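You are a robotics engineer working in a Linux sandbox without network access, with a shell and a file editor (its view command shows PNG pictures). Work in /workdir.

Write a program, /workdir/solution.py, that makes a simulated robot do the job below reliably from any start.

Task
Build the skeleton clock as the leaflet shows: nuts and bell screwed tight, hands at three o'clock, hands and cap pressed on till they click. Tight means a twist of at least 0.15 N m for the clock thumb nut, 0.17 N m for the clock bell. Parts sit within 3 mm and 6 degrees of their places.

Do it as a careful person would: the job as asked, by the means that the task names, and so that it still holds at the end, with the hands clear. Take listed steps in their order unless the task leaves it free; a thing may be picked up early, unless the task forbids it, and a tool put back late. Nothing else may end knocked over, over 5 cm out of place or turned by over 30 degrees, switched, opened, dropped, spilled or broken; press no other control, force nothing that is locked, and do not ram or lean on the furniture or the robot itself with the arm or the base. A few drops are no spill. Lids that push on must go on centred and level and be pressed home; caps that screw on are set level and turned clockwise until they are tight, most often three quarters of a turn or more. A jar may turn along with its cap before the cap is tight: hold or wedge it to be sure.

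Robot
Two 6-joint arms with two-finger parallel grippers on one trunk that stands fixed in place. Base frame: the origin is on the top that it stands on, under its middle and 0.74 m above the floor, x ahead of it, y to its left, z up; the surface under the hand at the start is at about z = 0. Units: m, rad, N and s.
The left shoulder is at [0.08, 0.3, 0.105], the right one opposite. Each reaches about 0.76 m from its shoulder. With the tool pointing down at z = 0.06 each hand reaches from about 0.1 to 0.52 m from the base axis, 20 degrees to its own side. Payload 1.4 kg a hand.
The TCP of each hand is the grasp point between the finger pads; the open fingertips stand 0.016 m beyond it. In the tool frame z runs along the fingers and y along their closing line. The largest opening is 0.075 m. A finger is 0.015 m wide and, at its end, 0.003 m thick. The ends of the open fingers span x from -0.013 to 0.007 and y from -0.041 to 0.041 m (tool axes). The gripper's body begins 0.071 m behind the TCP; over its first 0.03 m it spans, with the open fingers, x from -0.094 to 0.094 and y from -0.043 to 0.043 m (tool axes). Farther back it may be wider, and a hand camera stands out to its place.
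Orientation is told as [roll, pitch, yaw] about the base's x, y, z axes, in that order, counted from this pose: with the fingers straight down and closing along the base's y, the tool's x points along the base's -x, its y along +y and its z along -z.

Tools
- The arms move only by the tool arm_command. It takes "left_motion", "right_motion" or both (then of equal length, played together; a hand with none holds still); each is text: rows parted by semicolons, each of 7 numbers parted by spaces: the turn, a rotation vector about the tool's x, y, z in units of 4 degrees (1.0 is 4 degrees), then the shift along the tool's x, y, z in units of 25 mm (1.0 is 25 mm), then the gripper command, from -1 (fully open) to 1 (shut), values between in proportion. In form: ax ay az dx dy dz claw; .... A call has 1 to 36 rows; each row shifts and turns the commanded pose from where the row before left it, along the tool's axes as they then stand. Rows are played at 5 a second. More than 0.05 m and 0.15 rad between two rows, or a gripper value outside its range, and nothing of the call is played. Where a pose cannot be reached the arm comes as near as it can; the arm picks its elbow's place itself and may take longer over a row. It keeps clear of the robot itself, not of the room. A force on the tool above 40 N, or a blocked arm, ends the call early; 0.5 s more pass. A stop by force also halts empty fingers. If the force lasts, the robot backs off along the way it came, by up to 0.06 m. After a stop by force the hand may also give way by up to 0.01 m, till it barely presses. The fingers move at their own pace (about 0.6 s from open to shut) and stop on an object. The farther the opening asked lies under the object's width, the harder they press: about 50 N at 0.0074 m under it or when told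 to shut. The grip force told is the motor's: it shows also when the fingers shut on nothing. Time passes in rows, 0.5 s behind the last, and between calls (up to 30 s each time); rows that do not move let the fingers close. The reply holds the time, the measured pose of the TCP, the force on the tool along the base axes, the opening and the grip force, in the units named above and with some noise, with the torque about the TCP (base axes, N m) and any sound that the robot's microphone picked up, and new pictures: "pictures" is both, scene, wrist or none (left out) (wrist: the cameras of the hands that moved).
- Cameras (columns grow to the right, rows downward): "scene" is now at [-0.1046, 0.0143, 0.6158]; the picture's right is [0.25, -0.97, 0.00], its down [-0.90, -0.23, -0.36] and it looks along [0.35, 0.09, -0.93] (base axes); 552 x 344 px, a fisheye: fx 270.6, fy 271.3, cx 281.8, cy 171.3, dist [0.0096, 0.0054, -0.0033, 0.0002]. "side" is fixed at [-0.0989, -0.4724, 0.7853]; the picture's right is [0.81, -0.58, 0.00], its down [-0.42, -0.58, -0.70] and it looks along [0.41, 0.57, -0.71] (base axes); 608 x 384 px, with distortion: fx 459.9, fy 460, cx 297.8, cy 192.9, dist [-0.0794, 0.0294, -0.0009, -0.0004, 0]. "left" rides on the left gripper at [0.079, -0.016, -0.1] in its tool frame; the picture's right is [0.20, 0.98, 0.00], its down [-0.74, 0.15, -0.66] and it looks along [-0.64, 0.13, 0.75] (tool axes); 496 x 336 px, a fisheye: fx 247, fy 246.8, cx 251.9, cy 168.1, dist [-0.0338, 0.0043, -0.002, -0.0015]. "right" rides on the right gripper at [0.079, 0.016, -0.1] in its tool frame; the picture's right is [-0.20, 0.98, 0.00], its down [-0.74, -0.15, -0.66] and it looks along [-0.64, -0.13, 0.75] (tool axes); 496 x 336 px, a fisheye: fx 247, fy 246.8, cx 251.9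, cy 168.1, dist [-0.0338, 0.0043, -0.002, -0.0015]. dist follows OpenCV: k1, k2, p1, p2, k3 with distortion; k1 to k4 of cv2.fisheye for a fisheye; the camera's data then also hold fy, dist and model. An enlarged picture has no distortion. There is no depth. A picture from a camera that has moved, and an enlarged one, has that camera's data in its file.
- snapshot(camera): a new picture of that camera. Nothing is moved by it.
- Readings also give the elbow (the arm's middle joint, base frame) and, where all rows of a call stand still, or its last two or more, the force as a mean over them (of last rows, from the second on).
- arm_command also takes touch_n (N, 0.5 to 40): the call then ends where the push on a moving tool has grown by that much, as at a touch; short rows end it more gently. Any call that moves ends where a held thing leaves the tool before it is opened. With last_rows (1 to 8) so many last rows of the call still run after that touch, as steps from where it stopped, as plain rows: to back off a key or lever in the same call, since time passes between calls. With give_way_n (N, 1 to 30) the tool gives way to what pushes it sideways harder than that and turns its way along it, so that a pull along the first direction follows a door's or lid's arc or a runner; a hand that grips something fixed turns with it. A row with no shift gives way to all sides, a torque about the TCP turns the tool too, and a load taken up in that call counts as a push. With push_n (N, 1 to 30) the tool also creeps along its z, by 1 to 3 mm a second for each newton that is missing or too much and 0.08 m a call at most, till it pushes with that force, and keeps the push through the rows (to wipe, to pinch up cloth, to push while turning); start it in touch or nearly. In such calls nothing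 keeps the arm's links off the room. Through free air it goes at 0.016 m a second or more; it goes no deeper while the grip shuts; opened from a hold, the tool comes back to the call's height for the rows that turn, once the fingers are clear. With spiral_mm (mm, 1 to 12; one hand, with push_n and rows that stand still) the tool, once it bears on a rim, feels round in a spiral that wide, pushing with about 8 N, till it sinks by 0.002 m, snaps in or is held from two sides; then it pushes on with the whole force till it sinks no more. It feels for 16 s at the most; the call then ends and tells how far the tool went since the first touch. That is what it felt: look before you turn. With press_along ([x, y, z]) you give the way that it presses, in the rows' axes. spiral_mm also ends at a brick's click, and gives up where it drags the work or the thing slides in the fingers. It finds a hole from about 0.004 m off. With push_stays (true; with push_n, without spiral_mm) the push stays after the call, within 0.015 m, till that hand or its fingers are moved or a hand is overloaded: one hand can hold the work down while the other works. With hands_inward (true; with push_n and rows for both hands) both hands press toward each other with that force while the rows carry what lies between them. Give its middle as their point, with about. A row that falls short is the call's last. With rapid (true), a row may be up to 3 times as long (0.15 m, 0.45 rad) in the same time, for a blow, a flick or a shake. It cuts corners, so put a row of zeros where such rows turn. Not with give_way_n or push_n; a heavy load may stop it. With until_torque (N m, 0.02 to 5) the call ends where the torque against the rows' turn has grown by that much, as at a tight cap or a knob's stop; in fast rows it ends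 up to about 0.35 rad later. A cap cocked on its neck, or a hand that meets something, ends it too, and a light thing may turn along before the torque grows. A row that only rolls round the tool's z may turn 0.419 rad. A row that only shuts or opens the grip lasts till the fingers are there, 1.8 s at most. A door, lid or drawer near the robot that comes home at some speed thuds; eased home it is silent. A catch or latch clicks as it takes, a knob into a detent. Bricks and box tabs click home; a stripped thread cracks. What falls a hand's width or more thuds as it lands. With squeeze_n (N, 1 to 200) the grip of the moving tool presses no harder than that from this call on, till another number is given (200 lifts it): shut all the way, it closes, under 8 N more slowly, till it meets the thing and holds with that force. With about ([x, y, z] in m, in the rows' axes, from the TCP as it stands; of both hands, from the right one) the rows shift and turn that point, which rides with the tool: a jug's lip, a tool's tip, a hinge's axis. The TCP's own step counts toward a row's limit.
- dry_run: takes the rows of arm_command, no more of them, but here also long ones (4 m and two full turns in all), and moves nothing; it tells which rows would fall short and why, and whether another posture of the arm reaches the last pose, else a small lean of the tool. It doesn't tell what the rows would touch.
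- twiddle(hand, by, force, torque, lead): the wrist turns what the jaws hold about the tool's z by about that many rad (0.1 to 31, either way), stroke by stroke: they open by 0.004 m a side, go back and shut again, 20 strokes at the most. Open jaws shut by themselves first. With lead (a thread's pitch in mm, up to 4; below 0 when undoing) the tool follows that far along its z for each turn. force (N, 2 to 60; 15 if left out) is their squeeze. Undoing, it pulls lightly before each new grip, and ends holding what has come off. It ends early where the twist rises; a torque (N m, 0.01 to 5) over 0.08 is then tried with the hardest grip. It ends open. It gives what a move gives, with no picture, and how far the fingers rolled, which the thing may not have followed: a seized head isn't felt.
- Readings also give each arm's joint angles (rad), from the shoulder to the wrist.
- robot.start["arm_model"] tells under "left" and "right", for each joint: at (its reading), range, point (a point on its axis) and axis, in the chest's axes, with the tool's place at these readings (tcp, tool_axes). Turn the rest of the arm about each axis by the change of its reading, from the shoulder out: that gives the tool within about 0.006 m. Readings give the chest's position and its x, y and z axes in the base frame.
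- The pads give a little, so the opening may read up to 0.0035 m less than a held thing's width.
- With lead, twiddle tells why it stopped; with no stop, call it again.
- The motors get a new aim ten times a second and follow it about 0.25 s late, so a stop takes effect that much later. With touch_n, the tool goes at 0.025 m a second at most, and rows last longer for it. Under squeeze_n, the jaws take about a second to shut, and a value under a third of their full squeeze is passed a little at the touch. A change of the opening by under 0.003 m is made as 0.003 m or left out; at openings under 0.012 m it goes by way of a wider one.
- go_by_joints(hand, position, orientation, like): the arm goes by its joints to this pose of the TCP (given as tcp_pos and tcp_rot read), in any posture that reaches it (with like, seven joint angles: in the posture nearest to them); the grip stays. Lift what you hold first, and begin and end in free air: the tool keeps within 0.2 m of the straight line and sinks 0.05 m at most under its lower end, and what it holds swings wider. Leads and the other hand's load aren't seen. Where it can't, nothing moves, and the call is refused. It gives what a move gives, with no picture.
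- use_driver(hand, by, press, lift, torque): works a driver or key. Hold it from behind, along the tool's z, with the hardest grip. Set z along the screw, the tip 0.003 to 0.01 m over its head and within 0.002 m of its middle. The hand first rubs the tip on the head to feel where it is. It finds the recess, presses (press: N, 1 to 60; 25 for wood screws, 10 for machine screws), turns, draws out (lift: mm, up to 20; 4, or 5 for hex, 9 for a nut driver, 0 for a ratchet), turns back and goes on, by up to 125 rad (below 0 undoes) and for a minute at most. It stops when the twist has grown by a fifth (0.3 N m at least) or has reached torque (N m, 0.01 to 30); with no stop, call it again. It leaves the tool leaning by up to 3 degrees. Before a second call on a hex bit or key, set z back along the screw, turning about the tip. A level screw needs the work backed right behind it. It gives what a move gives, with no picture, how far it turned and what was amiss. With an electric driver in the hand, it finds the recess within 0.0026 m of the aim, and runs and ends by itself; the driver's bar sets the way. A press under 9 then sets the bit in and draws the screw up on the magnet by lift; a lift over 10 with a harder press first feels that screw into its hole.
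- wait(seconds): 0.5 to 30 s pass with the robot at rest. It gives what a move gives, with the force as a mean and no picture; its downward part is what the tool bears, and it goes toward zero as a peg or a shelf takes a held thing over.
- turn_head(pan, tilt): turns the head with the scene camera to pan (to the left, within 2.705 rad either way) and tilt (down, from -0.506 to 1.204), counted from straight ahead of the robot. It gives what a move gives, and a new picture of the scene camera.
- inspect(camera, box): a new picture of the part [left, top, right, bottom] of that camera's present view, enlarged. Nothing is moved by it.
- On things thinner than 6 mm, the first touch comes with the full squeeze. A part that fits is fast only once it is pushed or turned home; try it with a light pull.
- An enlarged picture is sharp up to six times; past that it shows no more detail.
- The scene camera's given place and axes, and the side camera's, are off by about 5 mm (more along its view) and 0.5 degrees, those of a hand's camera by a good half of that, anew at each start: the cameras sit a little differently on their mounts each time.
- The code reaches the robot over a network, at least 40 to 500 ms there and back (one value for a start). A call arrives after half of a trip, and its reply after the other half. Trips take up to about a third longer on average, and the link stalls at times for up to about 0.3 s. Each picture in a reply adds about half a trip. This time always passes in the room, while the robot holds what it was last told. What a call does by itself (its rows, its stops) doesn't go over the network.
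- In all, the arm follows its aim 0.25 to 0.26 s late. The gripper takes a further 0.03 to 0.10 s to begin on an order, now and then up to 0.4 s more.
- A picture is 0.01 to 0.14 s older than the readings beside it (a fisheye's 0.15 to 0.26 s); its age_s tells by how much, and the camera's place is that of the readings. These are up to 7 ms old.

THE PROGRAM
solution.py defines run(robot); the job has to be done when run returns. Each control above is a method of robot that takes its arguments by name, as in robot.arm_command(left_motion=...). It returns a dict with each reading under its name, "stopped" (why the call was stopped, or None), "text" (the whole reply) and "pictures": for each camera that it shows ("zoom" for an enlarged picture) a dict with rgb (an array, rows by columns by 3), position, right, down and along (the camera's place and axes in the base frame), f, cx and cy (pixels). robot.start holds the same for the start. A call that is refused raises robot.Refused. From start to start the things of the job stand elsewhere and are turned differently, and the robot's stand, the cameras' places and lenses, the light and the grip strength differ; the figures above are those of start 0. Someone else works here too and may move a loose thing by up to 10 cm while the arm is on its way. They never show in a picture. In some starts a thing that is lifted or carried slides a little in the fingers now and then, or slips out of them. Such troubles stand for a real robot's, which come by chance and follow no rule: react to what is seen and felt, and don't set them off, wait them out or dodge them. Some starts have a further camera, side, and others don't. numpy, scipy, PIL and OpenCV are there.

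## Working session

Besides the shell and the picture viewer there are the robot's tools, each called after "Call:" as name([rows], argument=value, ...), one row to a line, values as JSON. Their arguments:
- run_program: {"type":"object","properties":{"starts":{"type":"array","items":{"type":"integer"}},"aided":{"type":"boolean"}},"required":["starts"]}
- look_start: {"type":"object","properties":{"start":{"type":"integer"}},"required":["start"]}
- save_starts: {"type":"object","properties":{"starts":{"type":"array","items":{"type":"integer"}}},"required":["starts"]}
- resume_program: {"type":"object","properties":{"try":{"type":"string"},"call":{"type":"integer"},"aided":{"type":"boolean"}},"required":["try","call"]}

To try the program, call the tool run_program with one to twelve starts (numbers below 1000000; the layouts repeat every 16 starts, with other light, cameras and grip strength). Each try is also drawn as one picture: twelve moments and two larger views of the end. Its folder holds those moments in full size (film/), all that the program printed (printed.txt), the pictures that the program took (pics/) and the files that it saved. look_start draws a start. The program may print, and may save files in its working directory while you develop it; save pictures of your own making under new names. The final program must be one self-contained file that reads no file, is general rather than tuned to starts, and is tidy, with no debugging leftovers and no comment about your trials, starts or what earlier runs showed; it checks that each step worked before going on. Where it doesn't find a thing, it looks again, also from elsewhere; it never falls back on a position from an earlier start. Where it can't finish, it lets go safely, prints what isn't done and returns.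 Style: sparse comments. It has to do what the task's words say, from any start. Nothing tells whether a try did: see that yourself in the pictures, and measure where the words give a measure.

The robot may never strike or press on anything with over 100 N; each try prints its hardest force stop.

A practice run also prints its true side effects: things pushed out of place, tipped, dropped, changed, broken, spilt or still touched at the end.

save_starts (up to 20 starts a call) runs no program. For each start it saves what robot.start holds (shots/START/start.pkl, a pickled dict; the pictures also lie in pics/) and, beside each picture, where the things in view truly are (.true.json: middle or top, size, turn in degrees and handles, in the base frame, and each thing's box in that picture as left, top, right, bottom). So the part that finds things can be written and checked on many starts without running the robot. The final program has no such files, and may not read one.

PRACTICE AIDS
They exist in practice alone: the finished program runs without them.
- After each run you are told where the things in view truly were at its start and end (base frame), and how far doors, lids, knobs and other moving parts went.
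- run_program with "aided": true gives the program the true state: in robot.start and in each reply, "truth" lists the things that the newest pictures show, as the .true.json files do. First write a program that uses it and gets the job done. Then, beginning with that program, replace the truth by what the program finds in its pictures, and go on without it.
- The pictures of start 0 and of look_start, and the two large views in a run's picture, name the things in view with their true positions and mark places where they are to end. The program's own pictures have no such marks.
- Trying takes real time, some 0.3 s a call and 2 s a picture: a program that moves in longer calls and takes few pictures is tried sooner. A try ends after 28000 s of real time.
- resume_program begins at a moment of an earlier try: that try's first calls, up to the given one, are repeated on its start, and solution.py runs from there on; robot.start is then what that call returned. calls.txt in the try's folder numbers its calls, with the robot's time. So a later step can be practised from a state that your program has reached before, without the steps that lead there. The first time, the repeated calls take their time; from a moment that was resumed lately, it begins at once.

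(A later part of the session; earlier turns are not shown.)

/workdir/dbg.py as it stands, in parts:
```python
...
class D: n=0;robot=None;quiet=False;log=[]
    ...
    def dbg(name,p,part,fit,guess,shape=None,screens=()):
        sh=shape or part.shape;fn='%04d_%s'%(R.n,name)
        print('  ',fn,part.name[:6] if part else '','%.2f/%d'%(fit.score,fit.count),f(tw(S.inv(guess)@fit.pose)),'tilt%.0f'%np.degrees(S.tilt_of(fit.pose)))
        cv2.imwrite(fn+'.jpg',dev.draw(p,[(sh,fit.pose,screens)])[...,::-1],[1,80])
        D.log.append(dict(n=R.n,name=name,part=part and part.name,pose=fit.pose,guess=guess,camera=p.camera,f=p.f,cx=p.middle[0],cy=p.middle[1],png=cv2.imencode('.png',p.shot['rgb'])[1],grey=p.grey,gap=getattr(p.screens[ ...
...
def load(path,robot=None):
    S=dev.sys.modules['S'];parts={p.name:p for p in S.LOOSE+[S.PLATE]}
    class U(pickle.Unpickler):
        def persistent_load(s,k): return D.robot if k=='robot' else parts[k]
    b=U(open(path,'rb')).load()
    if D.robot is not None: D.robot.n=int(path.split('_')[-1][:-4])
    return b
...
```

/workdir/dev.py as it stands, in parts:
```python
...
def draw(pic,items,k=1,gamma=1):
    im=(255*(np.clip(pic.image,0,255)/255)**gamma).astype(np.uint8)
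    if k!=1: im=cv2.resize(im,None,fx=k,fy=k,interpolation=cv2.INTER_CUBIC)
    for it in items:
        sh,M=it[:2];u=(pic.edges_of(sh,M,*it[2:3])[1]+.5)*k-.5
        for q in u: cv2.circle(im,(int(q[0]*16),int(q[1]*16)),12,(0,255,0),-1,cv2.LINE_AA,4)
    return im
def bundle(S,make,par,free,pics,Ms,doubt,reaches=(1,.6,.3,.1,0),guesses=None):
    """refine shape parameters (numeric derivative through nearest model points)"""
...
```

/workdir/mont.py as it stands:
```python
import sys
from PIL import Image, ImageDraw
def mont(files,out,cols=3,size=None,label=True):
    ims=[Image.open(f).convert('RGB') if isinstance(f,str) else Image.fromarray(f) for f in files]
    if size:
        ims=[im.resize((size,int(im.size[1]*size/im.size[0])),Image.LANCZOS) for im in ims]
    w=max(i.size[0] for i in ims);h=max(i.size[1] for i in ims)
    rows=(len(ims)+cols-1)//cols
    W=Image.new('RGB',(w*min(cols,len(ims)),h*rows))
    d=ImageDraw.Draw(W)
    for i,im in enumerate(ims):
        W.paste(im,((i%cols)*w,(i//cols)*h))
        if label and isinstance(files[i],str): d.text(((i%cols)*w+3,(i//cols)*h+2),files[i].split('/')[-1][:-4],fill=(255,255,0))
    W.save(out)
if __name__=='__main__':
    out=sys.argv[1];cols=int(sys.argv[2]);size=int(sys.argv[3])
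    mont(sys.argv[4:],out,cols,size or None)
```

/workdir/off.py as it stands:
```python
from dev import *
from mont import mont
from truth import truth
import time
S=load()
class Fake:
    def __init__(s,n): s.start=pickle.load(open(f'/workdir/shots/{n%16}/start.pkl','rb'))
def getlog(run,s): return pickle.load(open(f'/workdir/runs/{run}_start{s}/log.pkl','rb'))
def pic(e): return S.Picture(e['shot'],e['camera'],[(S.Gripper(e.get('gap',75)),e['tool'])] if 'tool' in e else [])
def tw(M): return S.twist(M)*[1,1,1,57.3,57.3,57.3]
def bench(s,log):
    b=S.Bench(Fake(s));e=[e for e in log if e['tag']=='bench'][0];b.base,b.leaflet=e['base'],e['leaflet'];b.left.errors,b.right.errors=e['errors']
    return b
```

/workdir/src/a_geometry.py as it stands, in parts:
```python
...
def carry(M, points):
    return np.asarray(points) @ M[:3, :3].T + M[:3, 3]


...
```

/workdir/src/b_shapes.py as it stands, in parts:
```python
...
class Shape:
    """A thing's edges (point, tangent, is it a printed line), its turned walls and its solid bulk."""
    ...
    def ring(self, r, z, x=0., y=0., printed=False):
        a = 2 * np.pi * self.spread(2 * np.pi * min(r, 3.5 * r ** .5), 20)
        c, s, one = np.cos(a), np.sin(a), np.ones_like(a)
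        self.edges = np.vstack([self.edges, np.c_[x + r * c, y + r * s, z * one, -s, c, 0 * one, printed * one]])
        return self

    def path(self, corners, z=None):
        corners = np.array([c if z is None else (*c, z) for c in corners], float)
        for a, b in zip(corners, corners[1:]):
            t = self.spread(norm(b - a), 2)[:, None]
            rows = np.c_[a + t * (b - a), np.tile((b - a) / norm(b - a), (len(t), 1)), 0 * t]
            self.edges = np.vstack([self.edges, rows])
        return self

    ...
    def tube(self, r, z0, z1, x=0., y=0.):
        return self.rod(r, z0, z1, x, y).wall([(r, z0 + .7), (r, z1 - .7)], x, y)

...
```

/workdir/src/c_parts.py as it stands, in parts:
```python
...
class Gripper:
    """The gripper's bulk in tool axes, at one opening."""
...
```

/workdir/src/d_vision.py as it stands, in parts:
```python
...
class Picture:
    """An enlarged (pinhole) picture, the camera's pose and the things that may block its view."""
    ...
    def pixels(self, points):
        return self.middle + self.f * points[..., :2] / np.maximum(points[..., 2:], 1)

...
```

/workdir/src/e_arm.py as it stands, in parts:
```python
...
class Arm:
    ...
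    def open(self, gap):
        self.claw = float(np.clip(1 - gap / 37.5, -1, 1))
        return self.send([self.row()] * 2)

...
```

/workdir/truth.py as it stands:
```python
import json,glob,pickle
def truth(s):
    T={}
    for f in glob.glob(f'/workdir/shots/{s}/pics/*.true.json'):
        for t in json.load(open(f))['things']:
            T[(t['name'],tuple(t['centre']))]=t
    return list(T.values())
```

Call:
run_program(starts=[0,5])

```text
start 0: the program ran to its end; ended at 1016 s after 558 calls; force stops 0; side effects: none; picture: runs/018_start0/film.png
truly, at the start (base frame, m): spring barrel middle [0.433, 0.533, 0.008], turned -98.0 degrees; large brass wheel middle [0.451, 0.261, 0.017], turned -78.0 degrees; copper wheel middle [0.313, 0.51, 0.019], turned 5.0 degrees; steel escape wheel middle [0.487, 0.342, 0.021], turned 39.0 degrees; blue anchor middle [0.357, 0.374, 0.031], turned -57.0 degrees; clock pillar middle [0.568, 0.379, 0.022], turned -91.0 degrees; clock pillar middle [0.123, 0.189, 0.022], turned -168.0 degrees; clock pillar middle [0.301, 0.44, 0.032], turned 16.0 degrees; clock pillar middle [0.325, 0.243, 0.022], turned 53.0 degrees; front plate middle [0.399, -0.049, 0.014], turned -88.0 degrees; enamel clock face middle [0.44, -0.238, 0.015], turned -83.0 degrees; clock thumb nut middle [0.234, -0.008, 0.007], turned -46.0 degrees; clock thumb nut middle [0.255, -0.058, 0.007], turned -97.0 degrees; clock thumb nut middle [0.149, -0.14, 0.007], turned 91.0 degrees; clock thumb nut middle [0.196, -0.174, 0.007], turned 27.0 degrees; short hour hand middle [0.217, -0.106, 0.005], turned -90.0 degrees
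truly, at the end (base frame, m): spring barrel middle [0.253, 0.13, 0.033], turned 97.0 degrees; large brass wheel middle [0.295, 0.13, 0.042], turned -99.0 degrees; copper wheel middle [0.323, 0.103, 0.044], turned -78.0 degrees; steel escape wheel middle [0.344, 0.13, 0.046], turned 9.0 degrees; blue anchor middle [0.368, 0.13, 0.046], turned -90.0 degrees; clock pillar middle [0.229, 0.075, 0.047], turned -106.0 degrees; clock pillar middle [0.141, 0.214, 0.008], turned 143.0 degrees; clock pillar middle [0.38, 0.184, 0.047], turned -35.0 degrees; clock pillar middle [0.38, 0.075, 0.047], turned 37.0 degrees; front plate middle [0.399, -0.049, 0.014], turned -88.0 degrees; enamel clock face middle [0.44, -0.238, 0.015], turned -83.0 degrees; clock thumb nut middle [0.234, -0.008, 0.007], turned -46.0 degrees; clock thumb nut middle [0.255, -0.058, 0.007], turned -97.0 degrees; clock thumb nut middle [0.149, -0.14, 0.007], turned 91.0 degrees; clock thumb nut middle [0.196, -0.174, 0.007], turned 27.0 degrees; short hour hand middle [0.217, -0.106, 0.005], turned -90.0 degrees

start 5: the program ran to its end; ended at 708 s after 473 calls; force stops 1, the hardest at 40 N; side effects: none; picture: runs/018_start5/film.png
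truly, at the start (base frame, m): spring barrel middle [0.274, 0.519, 0.008], turned 80.0 degrees; large brass wheel middle [0.174, 0.284, 0.017], turned -20.0 degrees; copper wheel middle [0.122, 0.411, 0.019], turned -8.0 degrees; steel escape wheel middle [0.539, 0.474, 0.021], turned 23.0 degrees; blue anchor middle [0.277, 0.368, 0.031], turned -56.0 degrees; clock pillar middle [0.349, 0.59, 0.022], turned -111.0 degrees; clock pillar middle [0.353, 0.409, 0.032], turned -94.0 degrees; clock pillar middle [0.437, 0.302, 0.032], turned -4.0 degrees; clock pillar middle [0.381, 0.541, 0.022], turned -10.0 degrees; front plate middle [0.38, -0.055, 0.014], turned -90.0 degrees; enamel clock face middle [0.424, -0.231, 0.015], turned -102.0 degrees; clock thumb nut middle [0.094, 0.131, 0.007], turned 161.0 degrees; clock thumb nut middle [0.174, -0.079, 0.007], turned 45.0 degrees; clock thumb nut middle [0.204, -0.139, 0.007], turned -9.0 degrees; clock thumb nut middle [0.144, -0.13, 0.007], turned 125.0 degrees; short hour hand middle [0.206, -0.209, 0.005], turned -109.0 degrees
truly, at the end (base frame, m): spring barrel middle [0.253, 0.13, 0.033], turned -27.0 degrees; large brass wheel middle [0.295, 0.13, 0.042], turned 38.0 degrees; copper wheel middle [0.322, 0.103, 0.044], turned -145.0 degrees; steel escape wheel middle [0.344, 0.13, 0.046], turned -21.0 degrees; blue anchor middle [0.368, 0.131, 0.046], turned -91.0 degrees; clock pillar middle [0.349, 0.59, 0.022], turned -111.0 degrees; clock pillar middle [0.38, 0.075, 0.047], turned -141.0 degrees; clock pillar middle [0.38, 0.185, 0.047], turned 9.0 degrees; clock pillar middle [0.23, 0.076, 0.047], turned -86.0 degrees; front plate middle [0.38, -0.055, 0.014], turned -90.0 degrees; enamel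 clock face middle [0.424, -0.231, 0.015], turned -102.0 degrees; clock thumb nut middle [0.094, 0.131, 0.007], turned 161.0 degrees; clock thumb nut middle [0.174, -0.079, 0.007], turned 45.0 degrees; clock thumb nut middle [0.204, -0.139, 0.007], turned -9.0 degrees; clock thumb nut middle [0.144, -0.13, 0.007], turned 125.0 degrees; short hour hand middle [0.206, -0.209, 0.005], turned -109.0 degrees
```

```bash
cd /workdir
sed -n '1,75p' runs/018_start0/out.txt | cut -c1-200
```

```text
   no go: there is no clear way
   no go: there is no clear way
   no go: there is no clear way
anc0.63(347,376) bar0.86(420,532) bel0.74(474,426) bra0.86(436,261) cap0.91(123,-251) cop0.82(298,509) dia0.92(443,-237) esc0.89(473,342) fro0.90(375,-50) hou0.89(221,-92) min0.92(318,-166) pil0.87(31
== checkpoint 00 144 t=176 cpu=55
plan barrel [420. 533.   7.] 0.86 merit 0.86
   0148_locate barrel 0.81/311 [0.7 -1.0 1.4 -0.1 -0.5 0.0] tilt0
   0151_locate barrel 0.87/311 [-0.6 0.5 0.6 0.2 0.0 0.0] tilt1
   155 shut tip [421.8 533.9 8.9] lag [0.8 1.2 1.4] F [1.0 0.9 2.9] M [-0.21 0.04 -0.06] gap 50.0 
   0157_hold barrel 0.93/267 [-0.6 -0.2 -0.8 0.3 0.4 0.0] tilt1
   0160_hold barrel 0.91/270 [-0.3 0.6 -2.5 1.6 -2.4 -0.0] tilt3
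   0161_base  0.85/550 [-0.4 0.8 -0.1 -0.4 0.2 -0.1] tilt0
   0161_hold barrel 0.89/270 [0.0 -0.1 -0.0 -0.1 0.0 -0.0] tilt3
   miss [-0.31 -0.16  7.78] [ 0.72 -2.32  0.31]
   0163_base  0.85/561 [-0.5 0.3 0.8 -0.3 -0.1 -0.3] tilt0
   0163_hold barrel 0.90/270 [-0.1 0.0 0.0 0.1 0.1 0.0] tilt1
   miss [2.62 1.23 2.57] [ 0.3  -0.86 -0.39]
   0165_base  0.85/571 [-0.8 0.3 0.5 -0.3 -0.0 -0.3] tilt0
   0165_hold barrel 0.88/270 [0.0 -0.0 0.0 -0.0 -0.0 -0.0] tilt0
   miss [0.07 0.01 3.12] [ 0.11  0.   -0.32]
   166 entered 2.2 tip [235.7 129.1 49.4] lag [2.7 1.5 0.7] F [0.4 0.8 1.7] M [0.02 0.07 -0.08] gap 50.0 
   168 lowered 1.7 tip [236.7 130.0 36.5] lag [-0.7 0.3 1.7] F [1.5 -2.2 6.9] M [-0.09 -0.10 0.03] gap 50.0 
   0171_base  0.74/664 [-0.6 0.4 0.5 -0.3 0.1 -0.3] tilt0
   0172_seated barrel 0.86/311 [-0.4 -0.1 0.7 0.2 -0.3 0.0] tilt1
== checkpoint 01 172 t=312 cpu=59
plan brass wheel [437. 262.  18.] 0.86 merit 0.94
   0175_locate brass  0.86/278 [-2.0 -2.3 -1.1 -0.0 -0.1 -0.0] tilt0
   0179_locate brass  0.84/271 [-0.7 -0.6 -0.0 0.0 0.0 0.0] tilt0
   185 shut tip [436.7 258.7 26.5] lag [0.7 -0.4 0.8] F [-2.8 0.6 -0.3] M [0.00 -0.04 -0.01] gap 14.8 
   0187_hold brass  0.84/194 [-0.4 -0.1 0.6 0.4 -0.0 0.0] tilt1
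   0189_hold brass  0.82/193 [0.3 -0.2 -0.1 0.0 -0.2 -0.0] tilt0
   0190_base  0.85/556 [-0.0 -0.7 -0.3 -0.1 -0.1 -0.0] tilt0
   0190_hold brass  0.76/194 [0.0 -0.0 -0.1 0.0 -0.0 0.0] tilt0
   miss [-2.15  0.65  9.01] [0.25 0.52 0.45]
   0192_base  0.85/557 [0.4 0.2 -0.3 -0.2 -0.1 0.2] tilt0
   0192_hold brass  0.74/197 [0.1 -0.0 -0.1 0.0 -0.1 0.0] tilt0
   miss [0.51 0.38 5.37] [ 0.15 -0.02 -0.28]
   0194_base  0.86/560 [0.2 -0.2 -0.6 -0.2 -0.0 0.2] tilt0
   0194_hold brass  0.73/196 [-0.0 -0.0 0.0 -0.0 0.0 -0.0] tilt0
   miss [0.17 0.43 4.39] [ 0.13  0.09 -0.29]
   195 entered -0.9 tip [283.5 129.7 130.2] lag [-2.3 -1.7 -0.3] F [4.4 -3.1 2.6] M [0.09 0.01 0.03] gap 14.8 
   197 lowered 3.3 tip [281.5 129.5 51.9] lag [0.0 0.0 -0.0] F [4.4 -3.0 3.9] M [0.04 0.03 0.01] gap 14.3 stopped in row 2 (left hand): the force 
   0200_base  0.74/675 [-0.9 0.4 -0.2 -0.1 -0.0 0.2] tilt0
   0201_seated brass  0.78/258 [-1.0 -0.4 2.1 -0.0 -0.1 -0.0] tilt0
== checkpoint 02 201 t=359 cpu=61
plan copper wheel [299. 509.  21.] 0.82 merit 1.0
   0204_locate copper 0.78/264 [-0.4 -0.6 -1.2 -0.3 -0.7 0.0] tilt0
   0208_locate copper 0.80/254 [0.3 -1.0 -0.0 0.1 0.1 0.0] tilt1
   211 shut tip [300.6 509.7 29.7] lag [0.6 -2.0 1.1] F [-5.1 -4.7 -0.5] M [0.08 0.02 0.03] gap 15.3 
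Trying again: the copper wheel has slipped from the fingers.
Searching for the copper wheel.
   no go: there is no clear way
plan copper wheel [306. 510.  22.] 0.82 merit 1.0
   0256_locate copper 0.79/264 [-2.7 -0.4 -2.6 0.2 0.0 0.0] tilt0
   0258_locate copper 0.80/249 [-0.5 0.1 0.4 0.1 0.1 0.0] tilt1
   262 shut tip [303.0 510.5 29.8] lag [0.4 1.6 1.2] F [3.2 3.2 4.0] M [-0.09 0.07 0.00] gap 15.1 
   0264_hold copper 0.86/181 [-0.6 -0.6 -0.5 0.3 0.3 0.0] tilt1
   0266_hold copper 0.88/181 [0.5 0.5 -0.1 0.2 -0.3 0.0] tilt0
   0267_base  0.80/511 [-0.2 -0.1 0.5 -0.2 -0.2 0.1] tilt0
   0267_hold copper 0.80/182 [0.1 0.0 -0.1 0.1 -0.0 -0.0] tilt0
   miss [-0.72  0.3   8.62] [-0.34  0.48  0.41]
   0269_base  0.77/512 [-0.5 -0.7 0.4 -0.4 -0.2 -0.1] tilt0
   0269_hold copper 0.82/182 [-0.0 -0.0 0.0 -0.0 -0.0 -0.0] tilt0
   miss [-1.18  0.34  4.79] [ 0.06  0.3  -0.05]
   0271_base  0.78/503 [-0.2 -0.2 0.5 -0.4 -0.1 0.0] tilt0
   0271_hold copper 0.79/182 [-0.0 -0.0 0.0 0.0 0.0 0.0] tilt1
   miss [0.21 0.31 2.46] [ 0.15 -0.13 -0.14]
   272 entered 1.5 tip [308.0 101.6 84.9] lag [-1.3 -0.2 0.2] F [2.2 -1.9 0.8] M [0.11 0.03 -0.03] gap 14.8 
   273 lowered 2.5 tip [308.1 103.0 55.3] lag [-2.9 -0.0 2.9] F [0.3 -1.7 6.3] M [0.12 0.01 0.02] gap 14.8 
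   0276_base  0.73/516 [-0.2 -0.0 0.4 -0.3 -0.3 0.1] tilt0
   0277_seated copper 0.86/242 [-0.9 -0.8 1.8 -0.1 0.0 0.0] tilt0
== checkpoint 03 277 t=478 cpu=67
plan escape wheel [474. 342.  20.] 0.89 merit 1.0
   0280_locate escape 0.84/224 [0.1 -2.4 0.7 -0.3 -0.0 0.0] tilt0
   0284_locate escape 0.82/220 [-0.5 0.6 1.0 0.1 -0.1 -0.0] tilt0
```

```bash
cd /workdir && for s in 0 5; do grep -v -E '_base|_hold|miss|_locate|shut' runs/018_start$s/out.txt | tail -n +14 | cut -c1-170; done
```

```text
   0201_seated brass  0.78/258 [-1.0 -0.4 2.1 -0.0 -0.1 -0.0] tilt0
== checkpoint 02 201 t=359 cpu=61
plan copper wheel [299. 509.  21.] 0.82 merit 1.0
Trying again: the copper wheel has slipped from the fingers.
Searching for the copper wheel.
   no go: there is no clear way
plan copper wheel [306. 510.  22.] 0.82 merit 1.0
   272 entered 1.5 tip [308.0 101.6 84.9] lag [-1.3 -0.2 0.2] F [2.2 -1.9 0.8] M [0.11 0.03 -0.03] gap 14.8 
   273 lowered 2.5 tip [308.1 103.0 55.3] lag [-2.9 -0.0 2.9] F [0.3 -1.7 6.3] M [0.12 0.01 0.02] gap 14.8 
   0277_seated copper 0.86/242 [-0.9 -0.8 1.8 -0.1 0.0 0.0] tilt0
== checkpoint 03 277 t=478 cpu=67
plan escape wheel [474. 342.  20.] 0.89 merit 1.0
   298 entered -0.1 tip [327.6 129.0 93.7] lag [-1.2 -1.0 -1.7] F [6.9 -2.9 2.1] M [0.02 0.07 -0.06] gap 15.1 
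   299 lowered 2.6 tip [327.7 129.9 60.7] lag [-2.6 -0.9 1.2] F [0.1 0.5 1.9] M [0.01 0.08 -0.02] gap 15.1 
   0303_seated escape 0.83/224 [-0.0 -0.2 1.1 0.0 0.1 0.0] tilt0
== checkpoint 04 303 t=516 cpu=68
plan anchor [348. 377.  31.] 0.63 merit 0.87
   325 entered 0.4 tip [358.9 128.2 93.6] lag [-2.3 -1.3 -0.2] F [5.4 -2.6 2.2] M [0.03 0.08 -0.04] gap 12.7 
   326 lowered 2.7 tip [358.4 128.6 60.3] lag [-3.8 -1.7 2.6] F [0.3 -0.3 6.2] M [0.07 0.03 0.02] gap 12.7 
   0330_seated anchor 0.82/294 [-1.3 -0.2 3.2 0.0 -0.4 -0.3] tilt1
== checkpoint 05 330 t=556 cpu=70
plan pillar [111. 189.  22.] 0.82 merit 0.66
Trying again: the pillar has slipped from the fingers.
plan pillar [312. 244.  21.] 0.87 merit 0.94
   378 entered 1.7 tip [367.0 73.9 113.4] lag [0.3 0.3 1.7] F [-0.6 0.7 0.5] M [0.01 -0.05 0.04] gap 15.7 
   379 lowered 1.2 tip [366.3 74.2 61.4] lag [-0.3 0.6 3.1] F [0.2 0.5 2.5] M [0.04 0.08 0.02] gap 15.7 
   0383_seated pillar 0.74/275 [0.5 0.4 0.6 -0.3 0.2 0.0] tilt1
== checkpoint 06 383 t=636 cpu=75
plan pillar [288. 441.  29.] 0.77 merit 0.94
   405 entered 0.6 tip [367.1 183.1 110.1] lag [-2.9 0.3 1.8] F [3.1 0.2 1.7] M [-0.01 0.03 -0.03] gap 16.0 
   406 lowered 2.4 tip [366.5 184.0 60.4] lag [-3.3 0.1 4.4] F [-0.6 -0.8 2.6] M [-0.01 0.08 0.01] gap 16.0 
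   0410_seated pillar 0.76/277 [0.5 -0.2 0.2 0.4 -0.4 0.0] tilt0
== checkpoint 07 410 t=676 cpu=77
plan pillar [556. 376.  20.] 0.86 merit 0.86
   439 entered 1.6 tip [215.7 73.2 111.4] lag [-1.5 -0.7 3.1] F [1.4 -0.3 2.6] M [0.07 0.01 0.01] gap 16.8 
   441 lowered 2.0 tip [215.6 74.3 60.3] lag [-0.0 0.0 0.0] F [-1.0 1.4 -1.0] M [-0.03 -0.03 0.06] gap 16.8 stopped in row 2 (left hand): the force 
   0445_seated pillar 0.75/284 [-0.3 -0.4 0.3 -0.2 -0.1 -0.0] tilt1
== checkpoint 08 445 t=727 cpu=79
Searching for the pillar.
   no go: there is no clear way
plan pillar [543.  -6.   9.] 0.68 merit 0.0
Trying again: there is no way to take the pillar.
plan pillar [654.  40.  17.] 0.76 merit 0.0
Trying again: there is no way to take the pillar.
plan pillar [559. 167.  21.] 0.68 merit 0.0
Trying again: there is no way to take the pillar.
plan pillar [589. 116.  12.] 0.69 merit 0.0
Trying again: there is no way to take the pillar.
plan pillar [559. 165.  20.] 0.67 merit 0.0
Trying again: there is no way to take the pillar.
plan pillar [590. 125.  18.] 0.71 merit 0.0
Trying again: there is no way to take the pillar.
plan pillar [676. 125.  17.] 0.67 merit 0.0
Trying again: there is no way to take the pillar.
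plan pillar [549. 167.  15.] 0.65 merit 0.0
Trying again: there is no way to take the pillar.
plan pillar [551. 166.  15.] 0.65 merit 0.0
Trying again: there is no way to take the pillar.
plan pillar [675. 132.  24.] 0.66 merit 0.0
Trying again: there is no way to take the pillar.
Traceback (most recent call last):
  File "solution.py", line 9, in run
    b.fit(part,seat,rise);dbg.save(b,'%02d'%(i+1))
    ~~~~~^^^^^^^^^^^^^^^^
  File "S", line 1372, in fit
  File "S", line 1368, in fetch
S.Lost: the pillar could not be picked up
   0207_seated barrel 0.89/306 [0.8 1.4 0.4 0.1 -0.3 -0.0] tilt1
== checkpoint 01 207 t=261 cpu=58
plan brass wheel [187. 282.  19.] 0.89 merit 0.43
Trying again: the brass wheel is not where it was.
plan brass wheel [192. 280.  20.] 0.82 merit 0.45
   238 entered -0.3 tip [306.9 122.4 127.6] lag [4.0 -2.6 1.1] F [1.1 0.2 2.8] M [0.12 0.04 -0.05] gap 15.1 
   240 lowered 4.4 tip [306.8 121.0 50.0] lag [0.0 -0.0 0.0] F [-1.6 1.4 -0.6] M [-0.06 -0.01 0.00] gap 15.1 stopped in row 2 (left hand): the force 
   0244_seated brass  0.34/218 [0.1 0.4 -5.3 0.2 1.1 0.0] tilt1
== checkpoint 02 244 t=309 cpu=65
plan copper wheel [137. 408.  22.] 0.84 merit 0.48
   273 entered 0.9 tip [335.7 98.6 83.8] lag [-1.7 0.1 1.0] F [-0.4 0.1 1.3] M [0.08 0.00 0.02] gap 14.4 
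   275 lowered 4.2 tip [335.0 97.9 56.6] lag [-0.0 0.0 -0.0] F [0.7 0.3 0.7] M [-0.04 -0.03 0.00] gap 14.4 stopped in row 2 (left hand): the force 
   0279_seated copper 0.83/265 [0.2 0.3 2.1 0.4 0.1 0.0] tilt0
== checkpoint 03 279 t=347 cpu=69
plan escape wheel [554. 465.  18.] 0.87 merit 0.89
   310 entered -0.7 tip [358.8 123.7 98.8] lag [-0.0 0.0 -0.0] F [1.3 -0.5 1.2] M [-0.03 0.01 0.02] gap 15.1 stopped in row 3 (left hand): the force 
   311 lowered 1.5 tip [359.0 122.8 65.1] lag [-0.0 0.4 1.6] F [0.4 0.7 4.8] M [0.00 0.11 -0.02] gap 14.8 
   0315_seated escape 0.79/220 [1.8 0.3 1.2 0.1 -0.1 0.0] tilt0
== checkpoint 04 315 t=386 cpu=73
plan anchor [297. 367.  34.] 0.71 merit 0.93
   346 entered 0.0 tip [386.7 125.5 94.2] lag [0.1 -0.6 -0.6] F [5.4 -3.8 2.2] M [0.07 0.07 0.06] gap 13.0 
   347 lowered 2.8 tip [386.1 124.7 61.5] lag [-0.4 -0.8 2.3] F [-0.7 -0.6 2.0] M [0.06 0.03 0.06] gap 13.0 
   0351_seated anchor 0.81/282 [-0.7 -0.7 2.8 -0.2 -0.3 -1.1] tilt0
== checkpoint 05 351 t=420 cpu=75
plan pillar [370. 404.  30.] 0.83 merit 0.89
   376 entered 1.7 tip [392.2 69.6 114.8] lag [-2.7 -1.9 0.3] F [4.4 -3.2 1.7] M [0.15 0.04 -0.05] gap 15.8 
   377 lowered 2.8 tip [392.9 68.5 64.3] lag [-1.3 -2.6 2.6] F [-0.8 -0.5 2.1] M [0.10 0.04 -0.02] gap 15.8 
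   0381_seated pillar 0.74/277 [1.2 0.3 0.2 -0.8 0.2 -0.0] tilt0
== checkpoint 06 381 t=452 cpu=78
plan pillar [453. 294.  30.] 0.89 merit 0.89
Trying again: something is in the way by the pillar.
plan pillar [452. 296.  31.] 0.89 merit 0.89
   413 entered 2.5 tip [394.8 181.4 114.0] lag [-0.8 1.4 0.8] F [1.7 -2.5 2.4] M [0.01 0.06 -0.05] gap 15.8 
   414 lowered 2.0 tip [394.3 180.6 62.0] lag [-1.0 2.1 2.9] F [0.0 0.1 3.3] M [0.02 0.09 -0.03] gap 15.8 
   0418_seated pillar 0.75/269 [2.1 -1.1 0.3 -0.4 -0.8 -0.0] tilt0
== checkpoint 07 418 t=492 cpu=81
plan pillar [401. 536.  20.] 0.83 merit 0.94
   448 entered 1.8 tip [243.6 71.2 114.6] lag [-0.5 -0.7 2.0] F [1.2 -0.3 2.1] M [0.09 0.01 -0.01] gap 16.6 
   449 lowered 1.1 tip [243.6 71.3 62.3] lag [-0.7 -1.1 3.2] F [0.3 -2.0 9.6] M [-0.03 -0.01 -0.01] gap 16.6 
   0453_seated pillar 0.75/280 [0.7 0.5 1.1 0.1 -0.4 -0.0] tilt0
== checkpoint 08 453 t=528 cpu=83
plan pillar [367. 585.  22.] 0.84 merit 0.0
Trying again: there is no way to take the pillar.
plan pillar [366. 582.  19.] 0.85 merit 0.0
Trying again: there is no way to take the pillar.
plan pillar [367. 583.  21.] 0.85 merit 0.0
Trying again: there is no way to take the pillar.
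plan pillar [367. 584.  20.] 0.84 merit 0.0
Trying again: there is no way to take the pillar.
plan pillar [367. 584.  20.] 0.85 merit 0.0
Trying again: there is no way to take the pillar.
plan pillar [367. 584.  20.] 0.84 merit 0.0
Trying again: there is no way to take the pillar.
plan pillar [367. 584.  20.] 0.85 merit 0.0
Trying again: there is no way to take the pillar.
plan pillar [367. 584.  21.] 0.85 merit 0.0
Trying again: there is no way to take the pillar.
plan pillar [367. 584.  21.] 0.86 merit 0.0
Trying again: there is no way to take the pillar.
plan pillar [367. 584.  21.] 0.85 merit 0.0
Trying again: there is no way to take the pillar.
Traceback (most recent call last):
  File "solution.py", line 9, in run
    b.fit(part,seat,rise);dbg.save(b,'%02d'%(i+1))
    ~~~~~^^^^^^^^^^^^^^^^
  File "S", line 1372, in fit
  File "S", line 1368, in fetch
S.Lost: the pillar could not be picked up
```

```bash
cd /workdir && head -22 runs/018_start5/out.txt | cut -c1-420; cat runs/018_start5/printed.txt; grep -n -B8 -A3 "in the way" runs/018_start5/out.txt | cut -c1-150; ls runs/018_start5/pics | tail -3; python mont.py v/m.png 4 380 runs/018_start5/pics/$(ls runs/018_start5/pics | grep png | tail -1) runs/018_start5/0244_seated.jpg $(ls runs/018_start5/02[12]*_locate.jpg | head -2)
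```

```text
   no go: stopped in row 17 (left hand): the arm was blocked (forearm on the robot's body); the commanded pose is now the measured one
   no go: there is no clear way
   no go: there is no clear way
   no go: there is no clear way
   no go: stopped in row 16 (left hand): the force on the tool passed its limit at 40 N (the readings are from after the stop) (forearm on the robot's body); the commanded pose is now the measured one
   no go: there is no clear way
anc0.71(296,366) bar0.85(292,516) bel0.73(631,365) bra0.89(186,281) cap0.92(108,-160) cop0.84(137,407) dia0.84(426,-240) esc0.87(553,464) fro0.87(377,-61) hou0.85(218,-203) min0.84(298,-166) pil0.89(453,293) pil0.84(366,585) pil0.83(400,535) pil0.83(369,403) thu0.79(184,-83) thu0.78(110,127) thu0.71(151,-135) thu0.68(212,-143) thu0.66(542,130)
== checkpoint 00 170 t=148 cpu=55
plan barrel [292. 516.   8.] 0.85 merit 0.85
   0174_locate barrel 0.83/311 [2.0 1.1 -1.1 0.3 -0.3 0.0] tilt0
   0176_locate barrel 0.84/311 [-2.2 -1.8 0.3 0.2 0.4 0.0] tilt1
Trying again: something is in the way by the barrel.
plan barrel [292. 515.   7.] 0.85 merit 0.85
   0183_locate barrel 0.85/311 [1.9 0.8 -1.1 -0.2 -0.3 0.0] tilt0
   0185_locate barrel 0.84/311 [-1.2 -1.7 1.0 0.0 0.2 0.0] tilt1
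   191 shut tip [292.8 513.9 4.9] lag [-4.6 1.7 1.4] F [-4.0 -2.6 0.2] M [-0.05 -0.02 -0.07] gap 50.8 
   0193_hold barrel 0.89/275 [-2.0 0.6 0.5 0.3 0.5 0.0] tilt1
   0196_hold barrel 0.90/275 [0.7 -0.1 0.0 0.1 0.1 0.0] tilt1
   0197_base  0.86/553 [1.1 -2.9 0.5 -0.5 -0.0 -0.6] tilt1
   0197_hold barrel 0.89/275 [-0.0 -0.1 -0.2 -0.0 0.1 0.0] tilt1
   miss [-4.27 -6.63 11.8 ] [-0.35  1.28  1.38]
   0199_base  0.85/543 [-0.1 -2.6 -0.3 -0.5 0.1 -0.8] tilt1
4-   no go: there is no clear way
5-   no go: stopped in row 16 (left hand): the force on the tool passed its limit at 40 N (the readings are from after the stop) (forearm on the robot
6-   no go: there is no clear way
7-anc0.71(296,366) bar0.85(292,516) bel0.73(631,365) bra0.89(186,281) cap0.92(108,-160) cop0.84(137,407) dia0.84(426,-240) esc0.87(553,464) fro0.87(37
8-== checkpoint 00 170 t=148 cpu=55
9-plan barrel [292. 516.   8.] 0.85 merit 0.85
10-   0174_locate barrel 0.83/311 [2.0 1.1 -1.1 0.3 -0.3 0.0] tilt0
11-   0176_locate barrel 0.84/311 [-2.2 -1.8 0.3 0.2 0.4 0.0] tilt1
12:Trying again: something is in the way by the barrel.
13-plan barrel [292. 515.   7.] 0.85 merit 0.85
14-   0183_locate barrel 0.85/311 [1.9 0.8 -1.1 -0.2 -0.3 0.0] tilt0
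15-   0185_locate barrel 0.84/311 [-1.2 -1.7 1.0 0.0 0.2 0.0] tilt1
--
168-   376 entered 1.7 tip [392.2 69.6 114.8] lag [-2.7 -1.9 0.3] F [4.4 -3.2 1.7] M [0.15 0.04 -0.05] gap 15.8 
169-   377 lowered 2.8 tip [392.9 68.5 64.3] lag [-1.3 -2.6 2.6] F [-0.8 -0.5 2.1] M [0.10 0.04 -0.02] gap 15.8 
170-   0380_base  0.67/132 [-2.8 0.6 0.1 0.5 -0.7 -0.1] tilt1
171-   0381_seated pillar 0.74/277 [1.2 0.3 0.2 -0.8 0.2 -0.0] tilt0
172-== checkpoint 06 381 t=452 cpu=78
173-plan pillar [453. 294.  30.] 0.89 merit 0.89
174-   0384_locate pillar 0.76/293 [2.2 1.0 1.3 0.2 -0.6 -0.0] tilt0
175-   0387_locate pillar 0.76/295 [-3.9 1.2 0.4 0.1 0.3 0.0] tilt0
176:Trying again: something is in the way by the pillar.
177-plan pillar [452. 296.  31.] 0.89 merit 0.89
178-   0395_locate pillar 0.79/294 [-0.6 0.0 -0.7 -0.2 0.1 0.0] tilt0
179-   0399_locate pillar 0.73/295 [0.2 -0.3 -0.0 0.0 -0.1 0.0] tilt0
515_zoom.png
517_zoom.json
517_zoom.png
```

View /workdir/v/m.png

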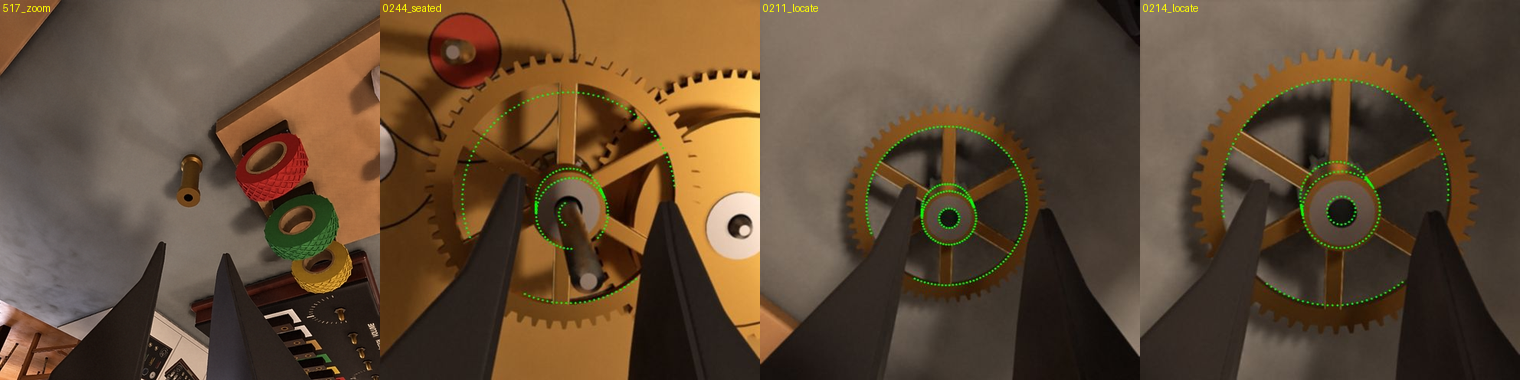

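```bash
cd /workdir && cat > fits.py <<'E'
from off import *
import glob
def entries(pat,name=None,part=None):
    out=[]
    for f in sorted(glob.glob(f'/workdir/runs/{pat}/fits.pkl')):
        for e in pickle.load(open(f,'rb')):
            if (name is None or e['name'] in name) and (part is None or e['part']==part): e['run']=f.split('/')[-2];out.append(e)
    return out
def P(e):
    p=S.Picture(dict(rgb=cv2.imdecode(e['png'],1),f=e['f'],cx=e['cx'],cy=e['cy']),e['camera'],[(S.Gripper(e['gap']),e['tool'])] if e['tool'] is not None else []);p.grey=e['grey'];return p
def crop(e,items=(),k=2,half=250,at=None,gamma=.7):
    p=P(e);im=draw(p,items,k,gamma)
    if at is None: return im
    u=((p.pixels(S.carry(S.inv(p.camera),at))+.5)*k).astype(int).clip(half,496*k-half);return im[u[1]-half:u[1]+half,u[0]-half:u[0]+half]
E
cat > b1.py <<'E'
from fits import *
BY={p.name:p for p in S.LOOSE};ims=[]
for n in('barrel','brass wheel','copper wheel','escape wheel','anchor','pillar'):
    e=entries('018_start0',('seated',),n)[0];part=BY[n];ims.append(crop(e,[],2,250,S.carry(e['pose'],(0,0,part.height*.8))))
mont(ims,'v/m.png',3)
E
python b1.py
```

```text
(no output)
```

View /workdir/v/m.png

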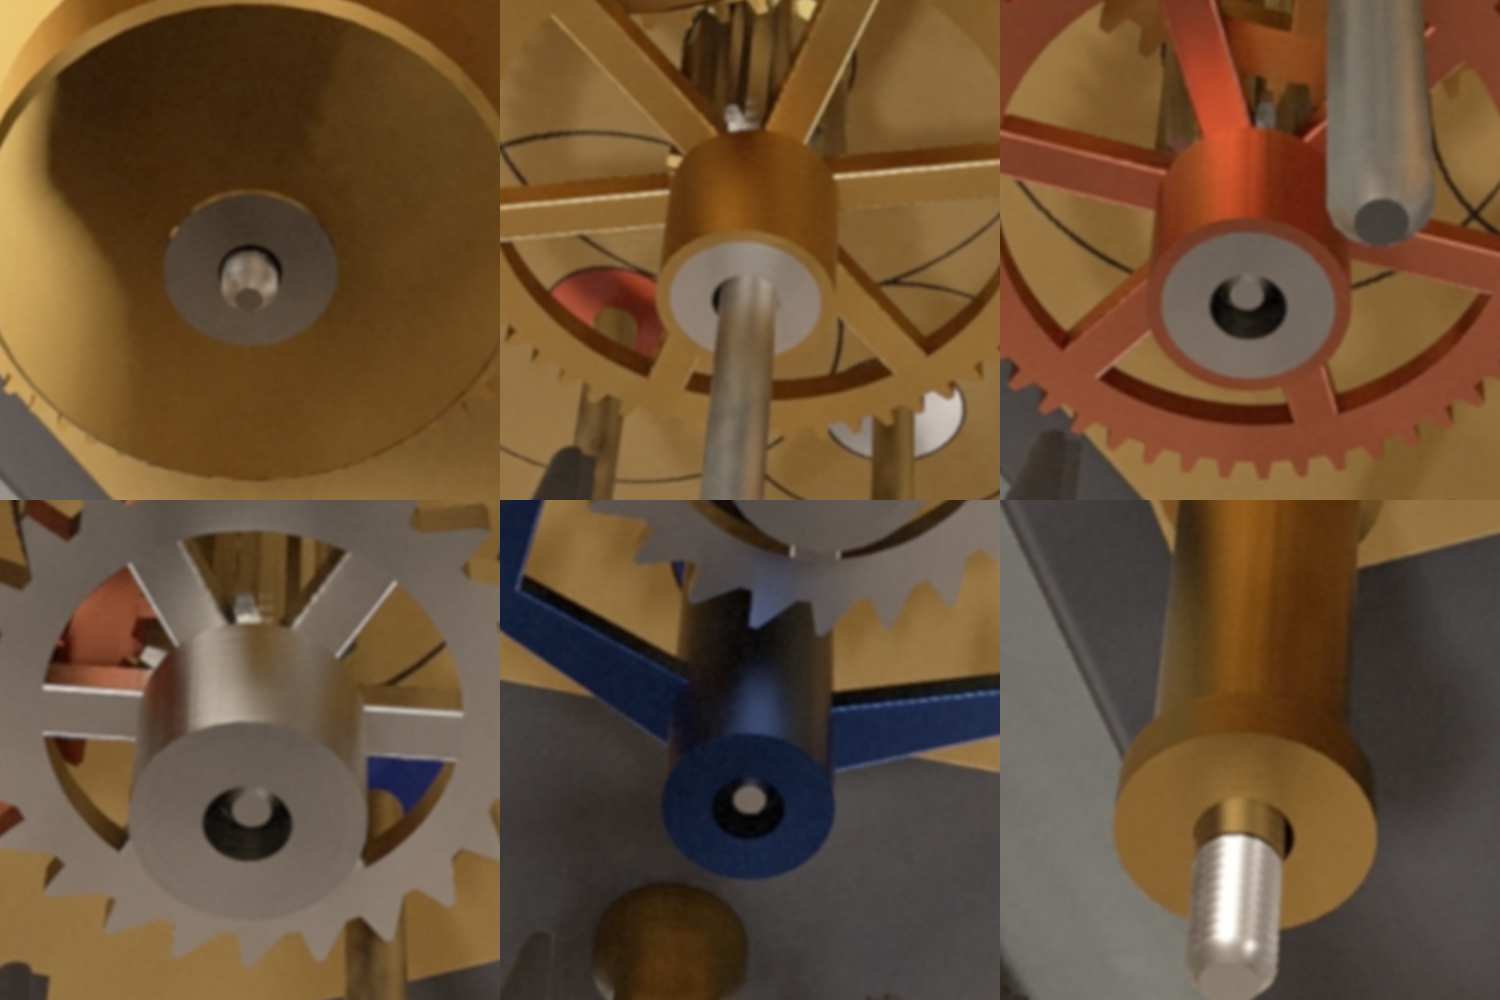

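```bash
cd /workdir && cat > b2.py <<'E'
from fits import *
def go(n,make,par,free):
    E=[e for e in entries('018*',('seated',),n) if e['score']>.6];F=[e for e in entries('018*',('locate',),n) if e['score']>.6]
    print(n,len(E),end=' ');G=[e['guess'] for e in E]
    import dev
    q,Ms=bundle(S,make,par,free,[P(e) for e in E],G,[.4,.4,.2,.006,.006,.03 if n=='anchor' else 1e-4],(1,.6,.3,.1,0),G)
    print('    ',[tw(S.inv(g)@M)[:3].round(1).tolist() for g,M in zip(G,Ms)])
def wheel(h,teeth,ring):
    def make(q):
        s=S.Shape(.8).ring(q['b'],h).ring(q['hub'],h).ring(q['rim'],q['face']).ring(q['hub'],q['face'])
        if ring: s.ring(q['g'],h)
        return s.tube(q['hub'],q['face'],h).rod(teeth,q['face']-2.6,q['face']-.1).rod(9,0,q['face']-1)
    return make
go('brass wheel',wheel(34,30,1),dict(b=2.95,hub=8,rim=25,face=21,g=6.8),['b','hub','rim','face','g'])
go('copper wheel',wheel(38,26,1),dict(b=2.95,hub=8,rim=21,face=26,g=6.8),['b','hub','rim','face','g'])
go('escape wheel',wheel(42,19.5,0),dict(b=2.95,hub=8,rim=14.5,face=31),['b','hub','rim','face'])
def anchor(q):
    s=S.Shape(.8).ring(q['b'],42).ring(q['r'],42).ring(q['r'],0).tube(q['r'],0,42);k0=q['k']
    for k in(1,-1):
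        s.path([(k0*x,k0*k*y) for x,y in[(2.9,6.5),(-6,24.5),(-13.6,24.5),(-18.4,19.2),(-8.1,20.6),(-3.1,6.2)]],q['z'])
        for x,y in((-1.5,9),(-3.2,13.5),(-5,18),(-7,22),(-11,22.5),(-15,21)): s.rod(2.4,q['z']-3,q['z']-.1,x,k*y)
    return s
go('anchor',anchor,dict(b=2.95,r=7,k=1.02,z=31),['b','r','k','z'])
def pillar(q):
    s=S.Shape(.8).ring(q['b'],44).ring(q['f'],44).ring(q['f'],44-q['t']).ring(q['f'],0).ring(q['f'],q['t'])
    return s.tube(q['r'],6,38).tube(q['f'],0,q['t']).tube(q['f'],44-q['t'],44).rod(q['r'],0,44)
go('pillar',pillar,dict(b=3.4,f=9,t=3.5,r=7),['b','f','t','r'])
def bar(q):
    s=S.Shape().ring(q['b'],16).ring(q['s'],16).ring(q['t'],q['zt']).ring(q['r'],q['zr'])
    return s.tube(q['r'],2.6,q['zr']).rod(q['t'],14,q['zt']).rod(33,0,2.6)
go('barrel',bar,dict(b=2.85,s=8,t=25,zt=15.2,r=26,zr=14.2),['b','s','t','zt','zr'])
E
python b2.py
```

```text
brass wheel 1 {'b': (2.96, 0.06), 'hub': (7.81, 0.03), 'rim': (25.02, 0.05), 'face': (20.49, 0.08), 'g': (6.57, 0.03)} [0.79]
     [[0.6, -0.2, 0.1]]
copper wheel 2 {'b': (2.93, 0.04), 'hub': (7.81, 0.02), 'rim': (21.0, 0.03), 'face': (25.44, 0.08), 'g': (6.58, 0.03)} [0.85 0.24]
     [[-0.2, 0.1, 0.1], [-0.3, 0.2, -0.0]]
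escape wheel 2 {'b': (2.94, 0.04), 'hub': (7.83, 0.02), 'rim': (14.48, 0.03), 'face': (30.47, 0.07)} [0.87 0.22]
     [[0.5, -0.1, 0.2], [-0.0, -0.2, -0.1]]
anchor 2 {'b': (2.95, 0.03), 'r': (6.99, 0.02), 'k': (1.02, 0.0), 'z': (30.28, 0.05)} [0.73 0.72]
     [[0.4, 0.1, 0.2], [1.3, -0.4, 0.2]]
pillar 6 {'b': (3.45, 0.02), 'f': (9.0, 0.01), 't': (3.99, 0.03), 'r': (6.96, 0.01)} [0.83 0.84 0.87 0.38 0.35 0.35]
     [[0.4, 0.4, 0.4], [0.4, -0.2, 0.1], [-0.4, -0.3, 0.2], [0.3, -0.1, -0.1], [0.1, -0.4, -0.2], [-0.2, -0.1, -0.1]]
barrel 2 {'b': (2.55, 0.06), 's': (8.01, 0.03), 't': (25.05, 0.02), 'zt': (15.43, 0.07), 'zr': (14.21, 0.07)} [0.82 0.37]
     [[-0.3, -0.0, 0.4], [0.6, 0.9, 0.1]]
```

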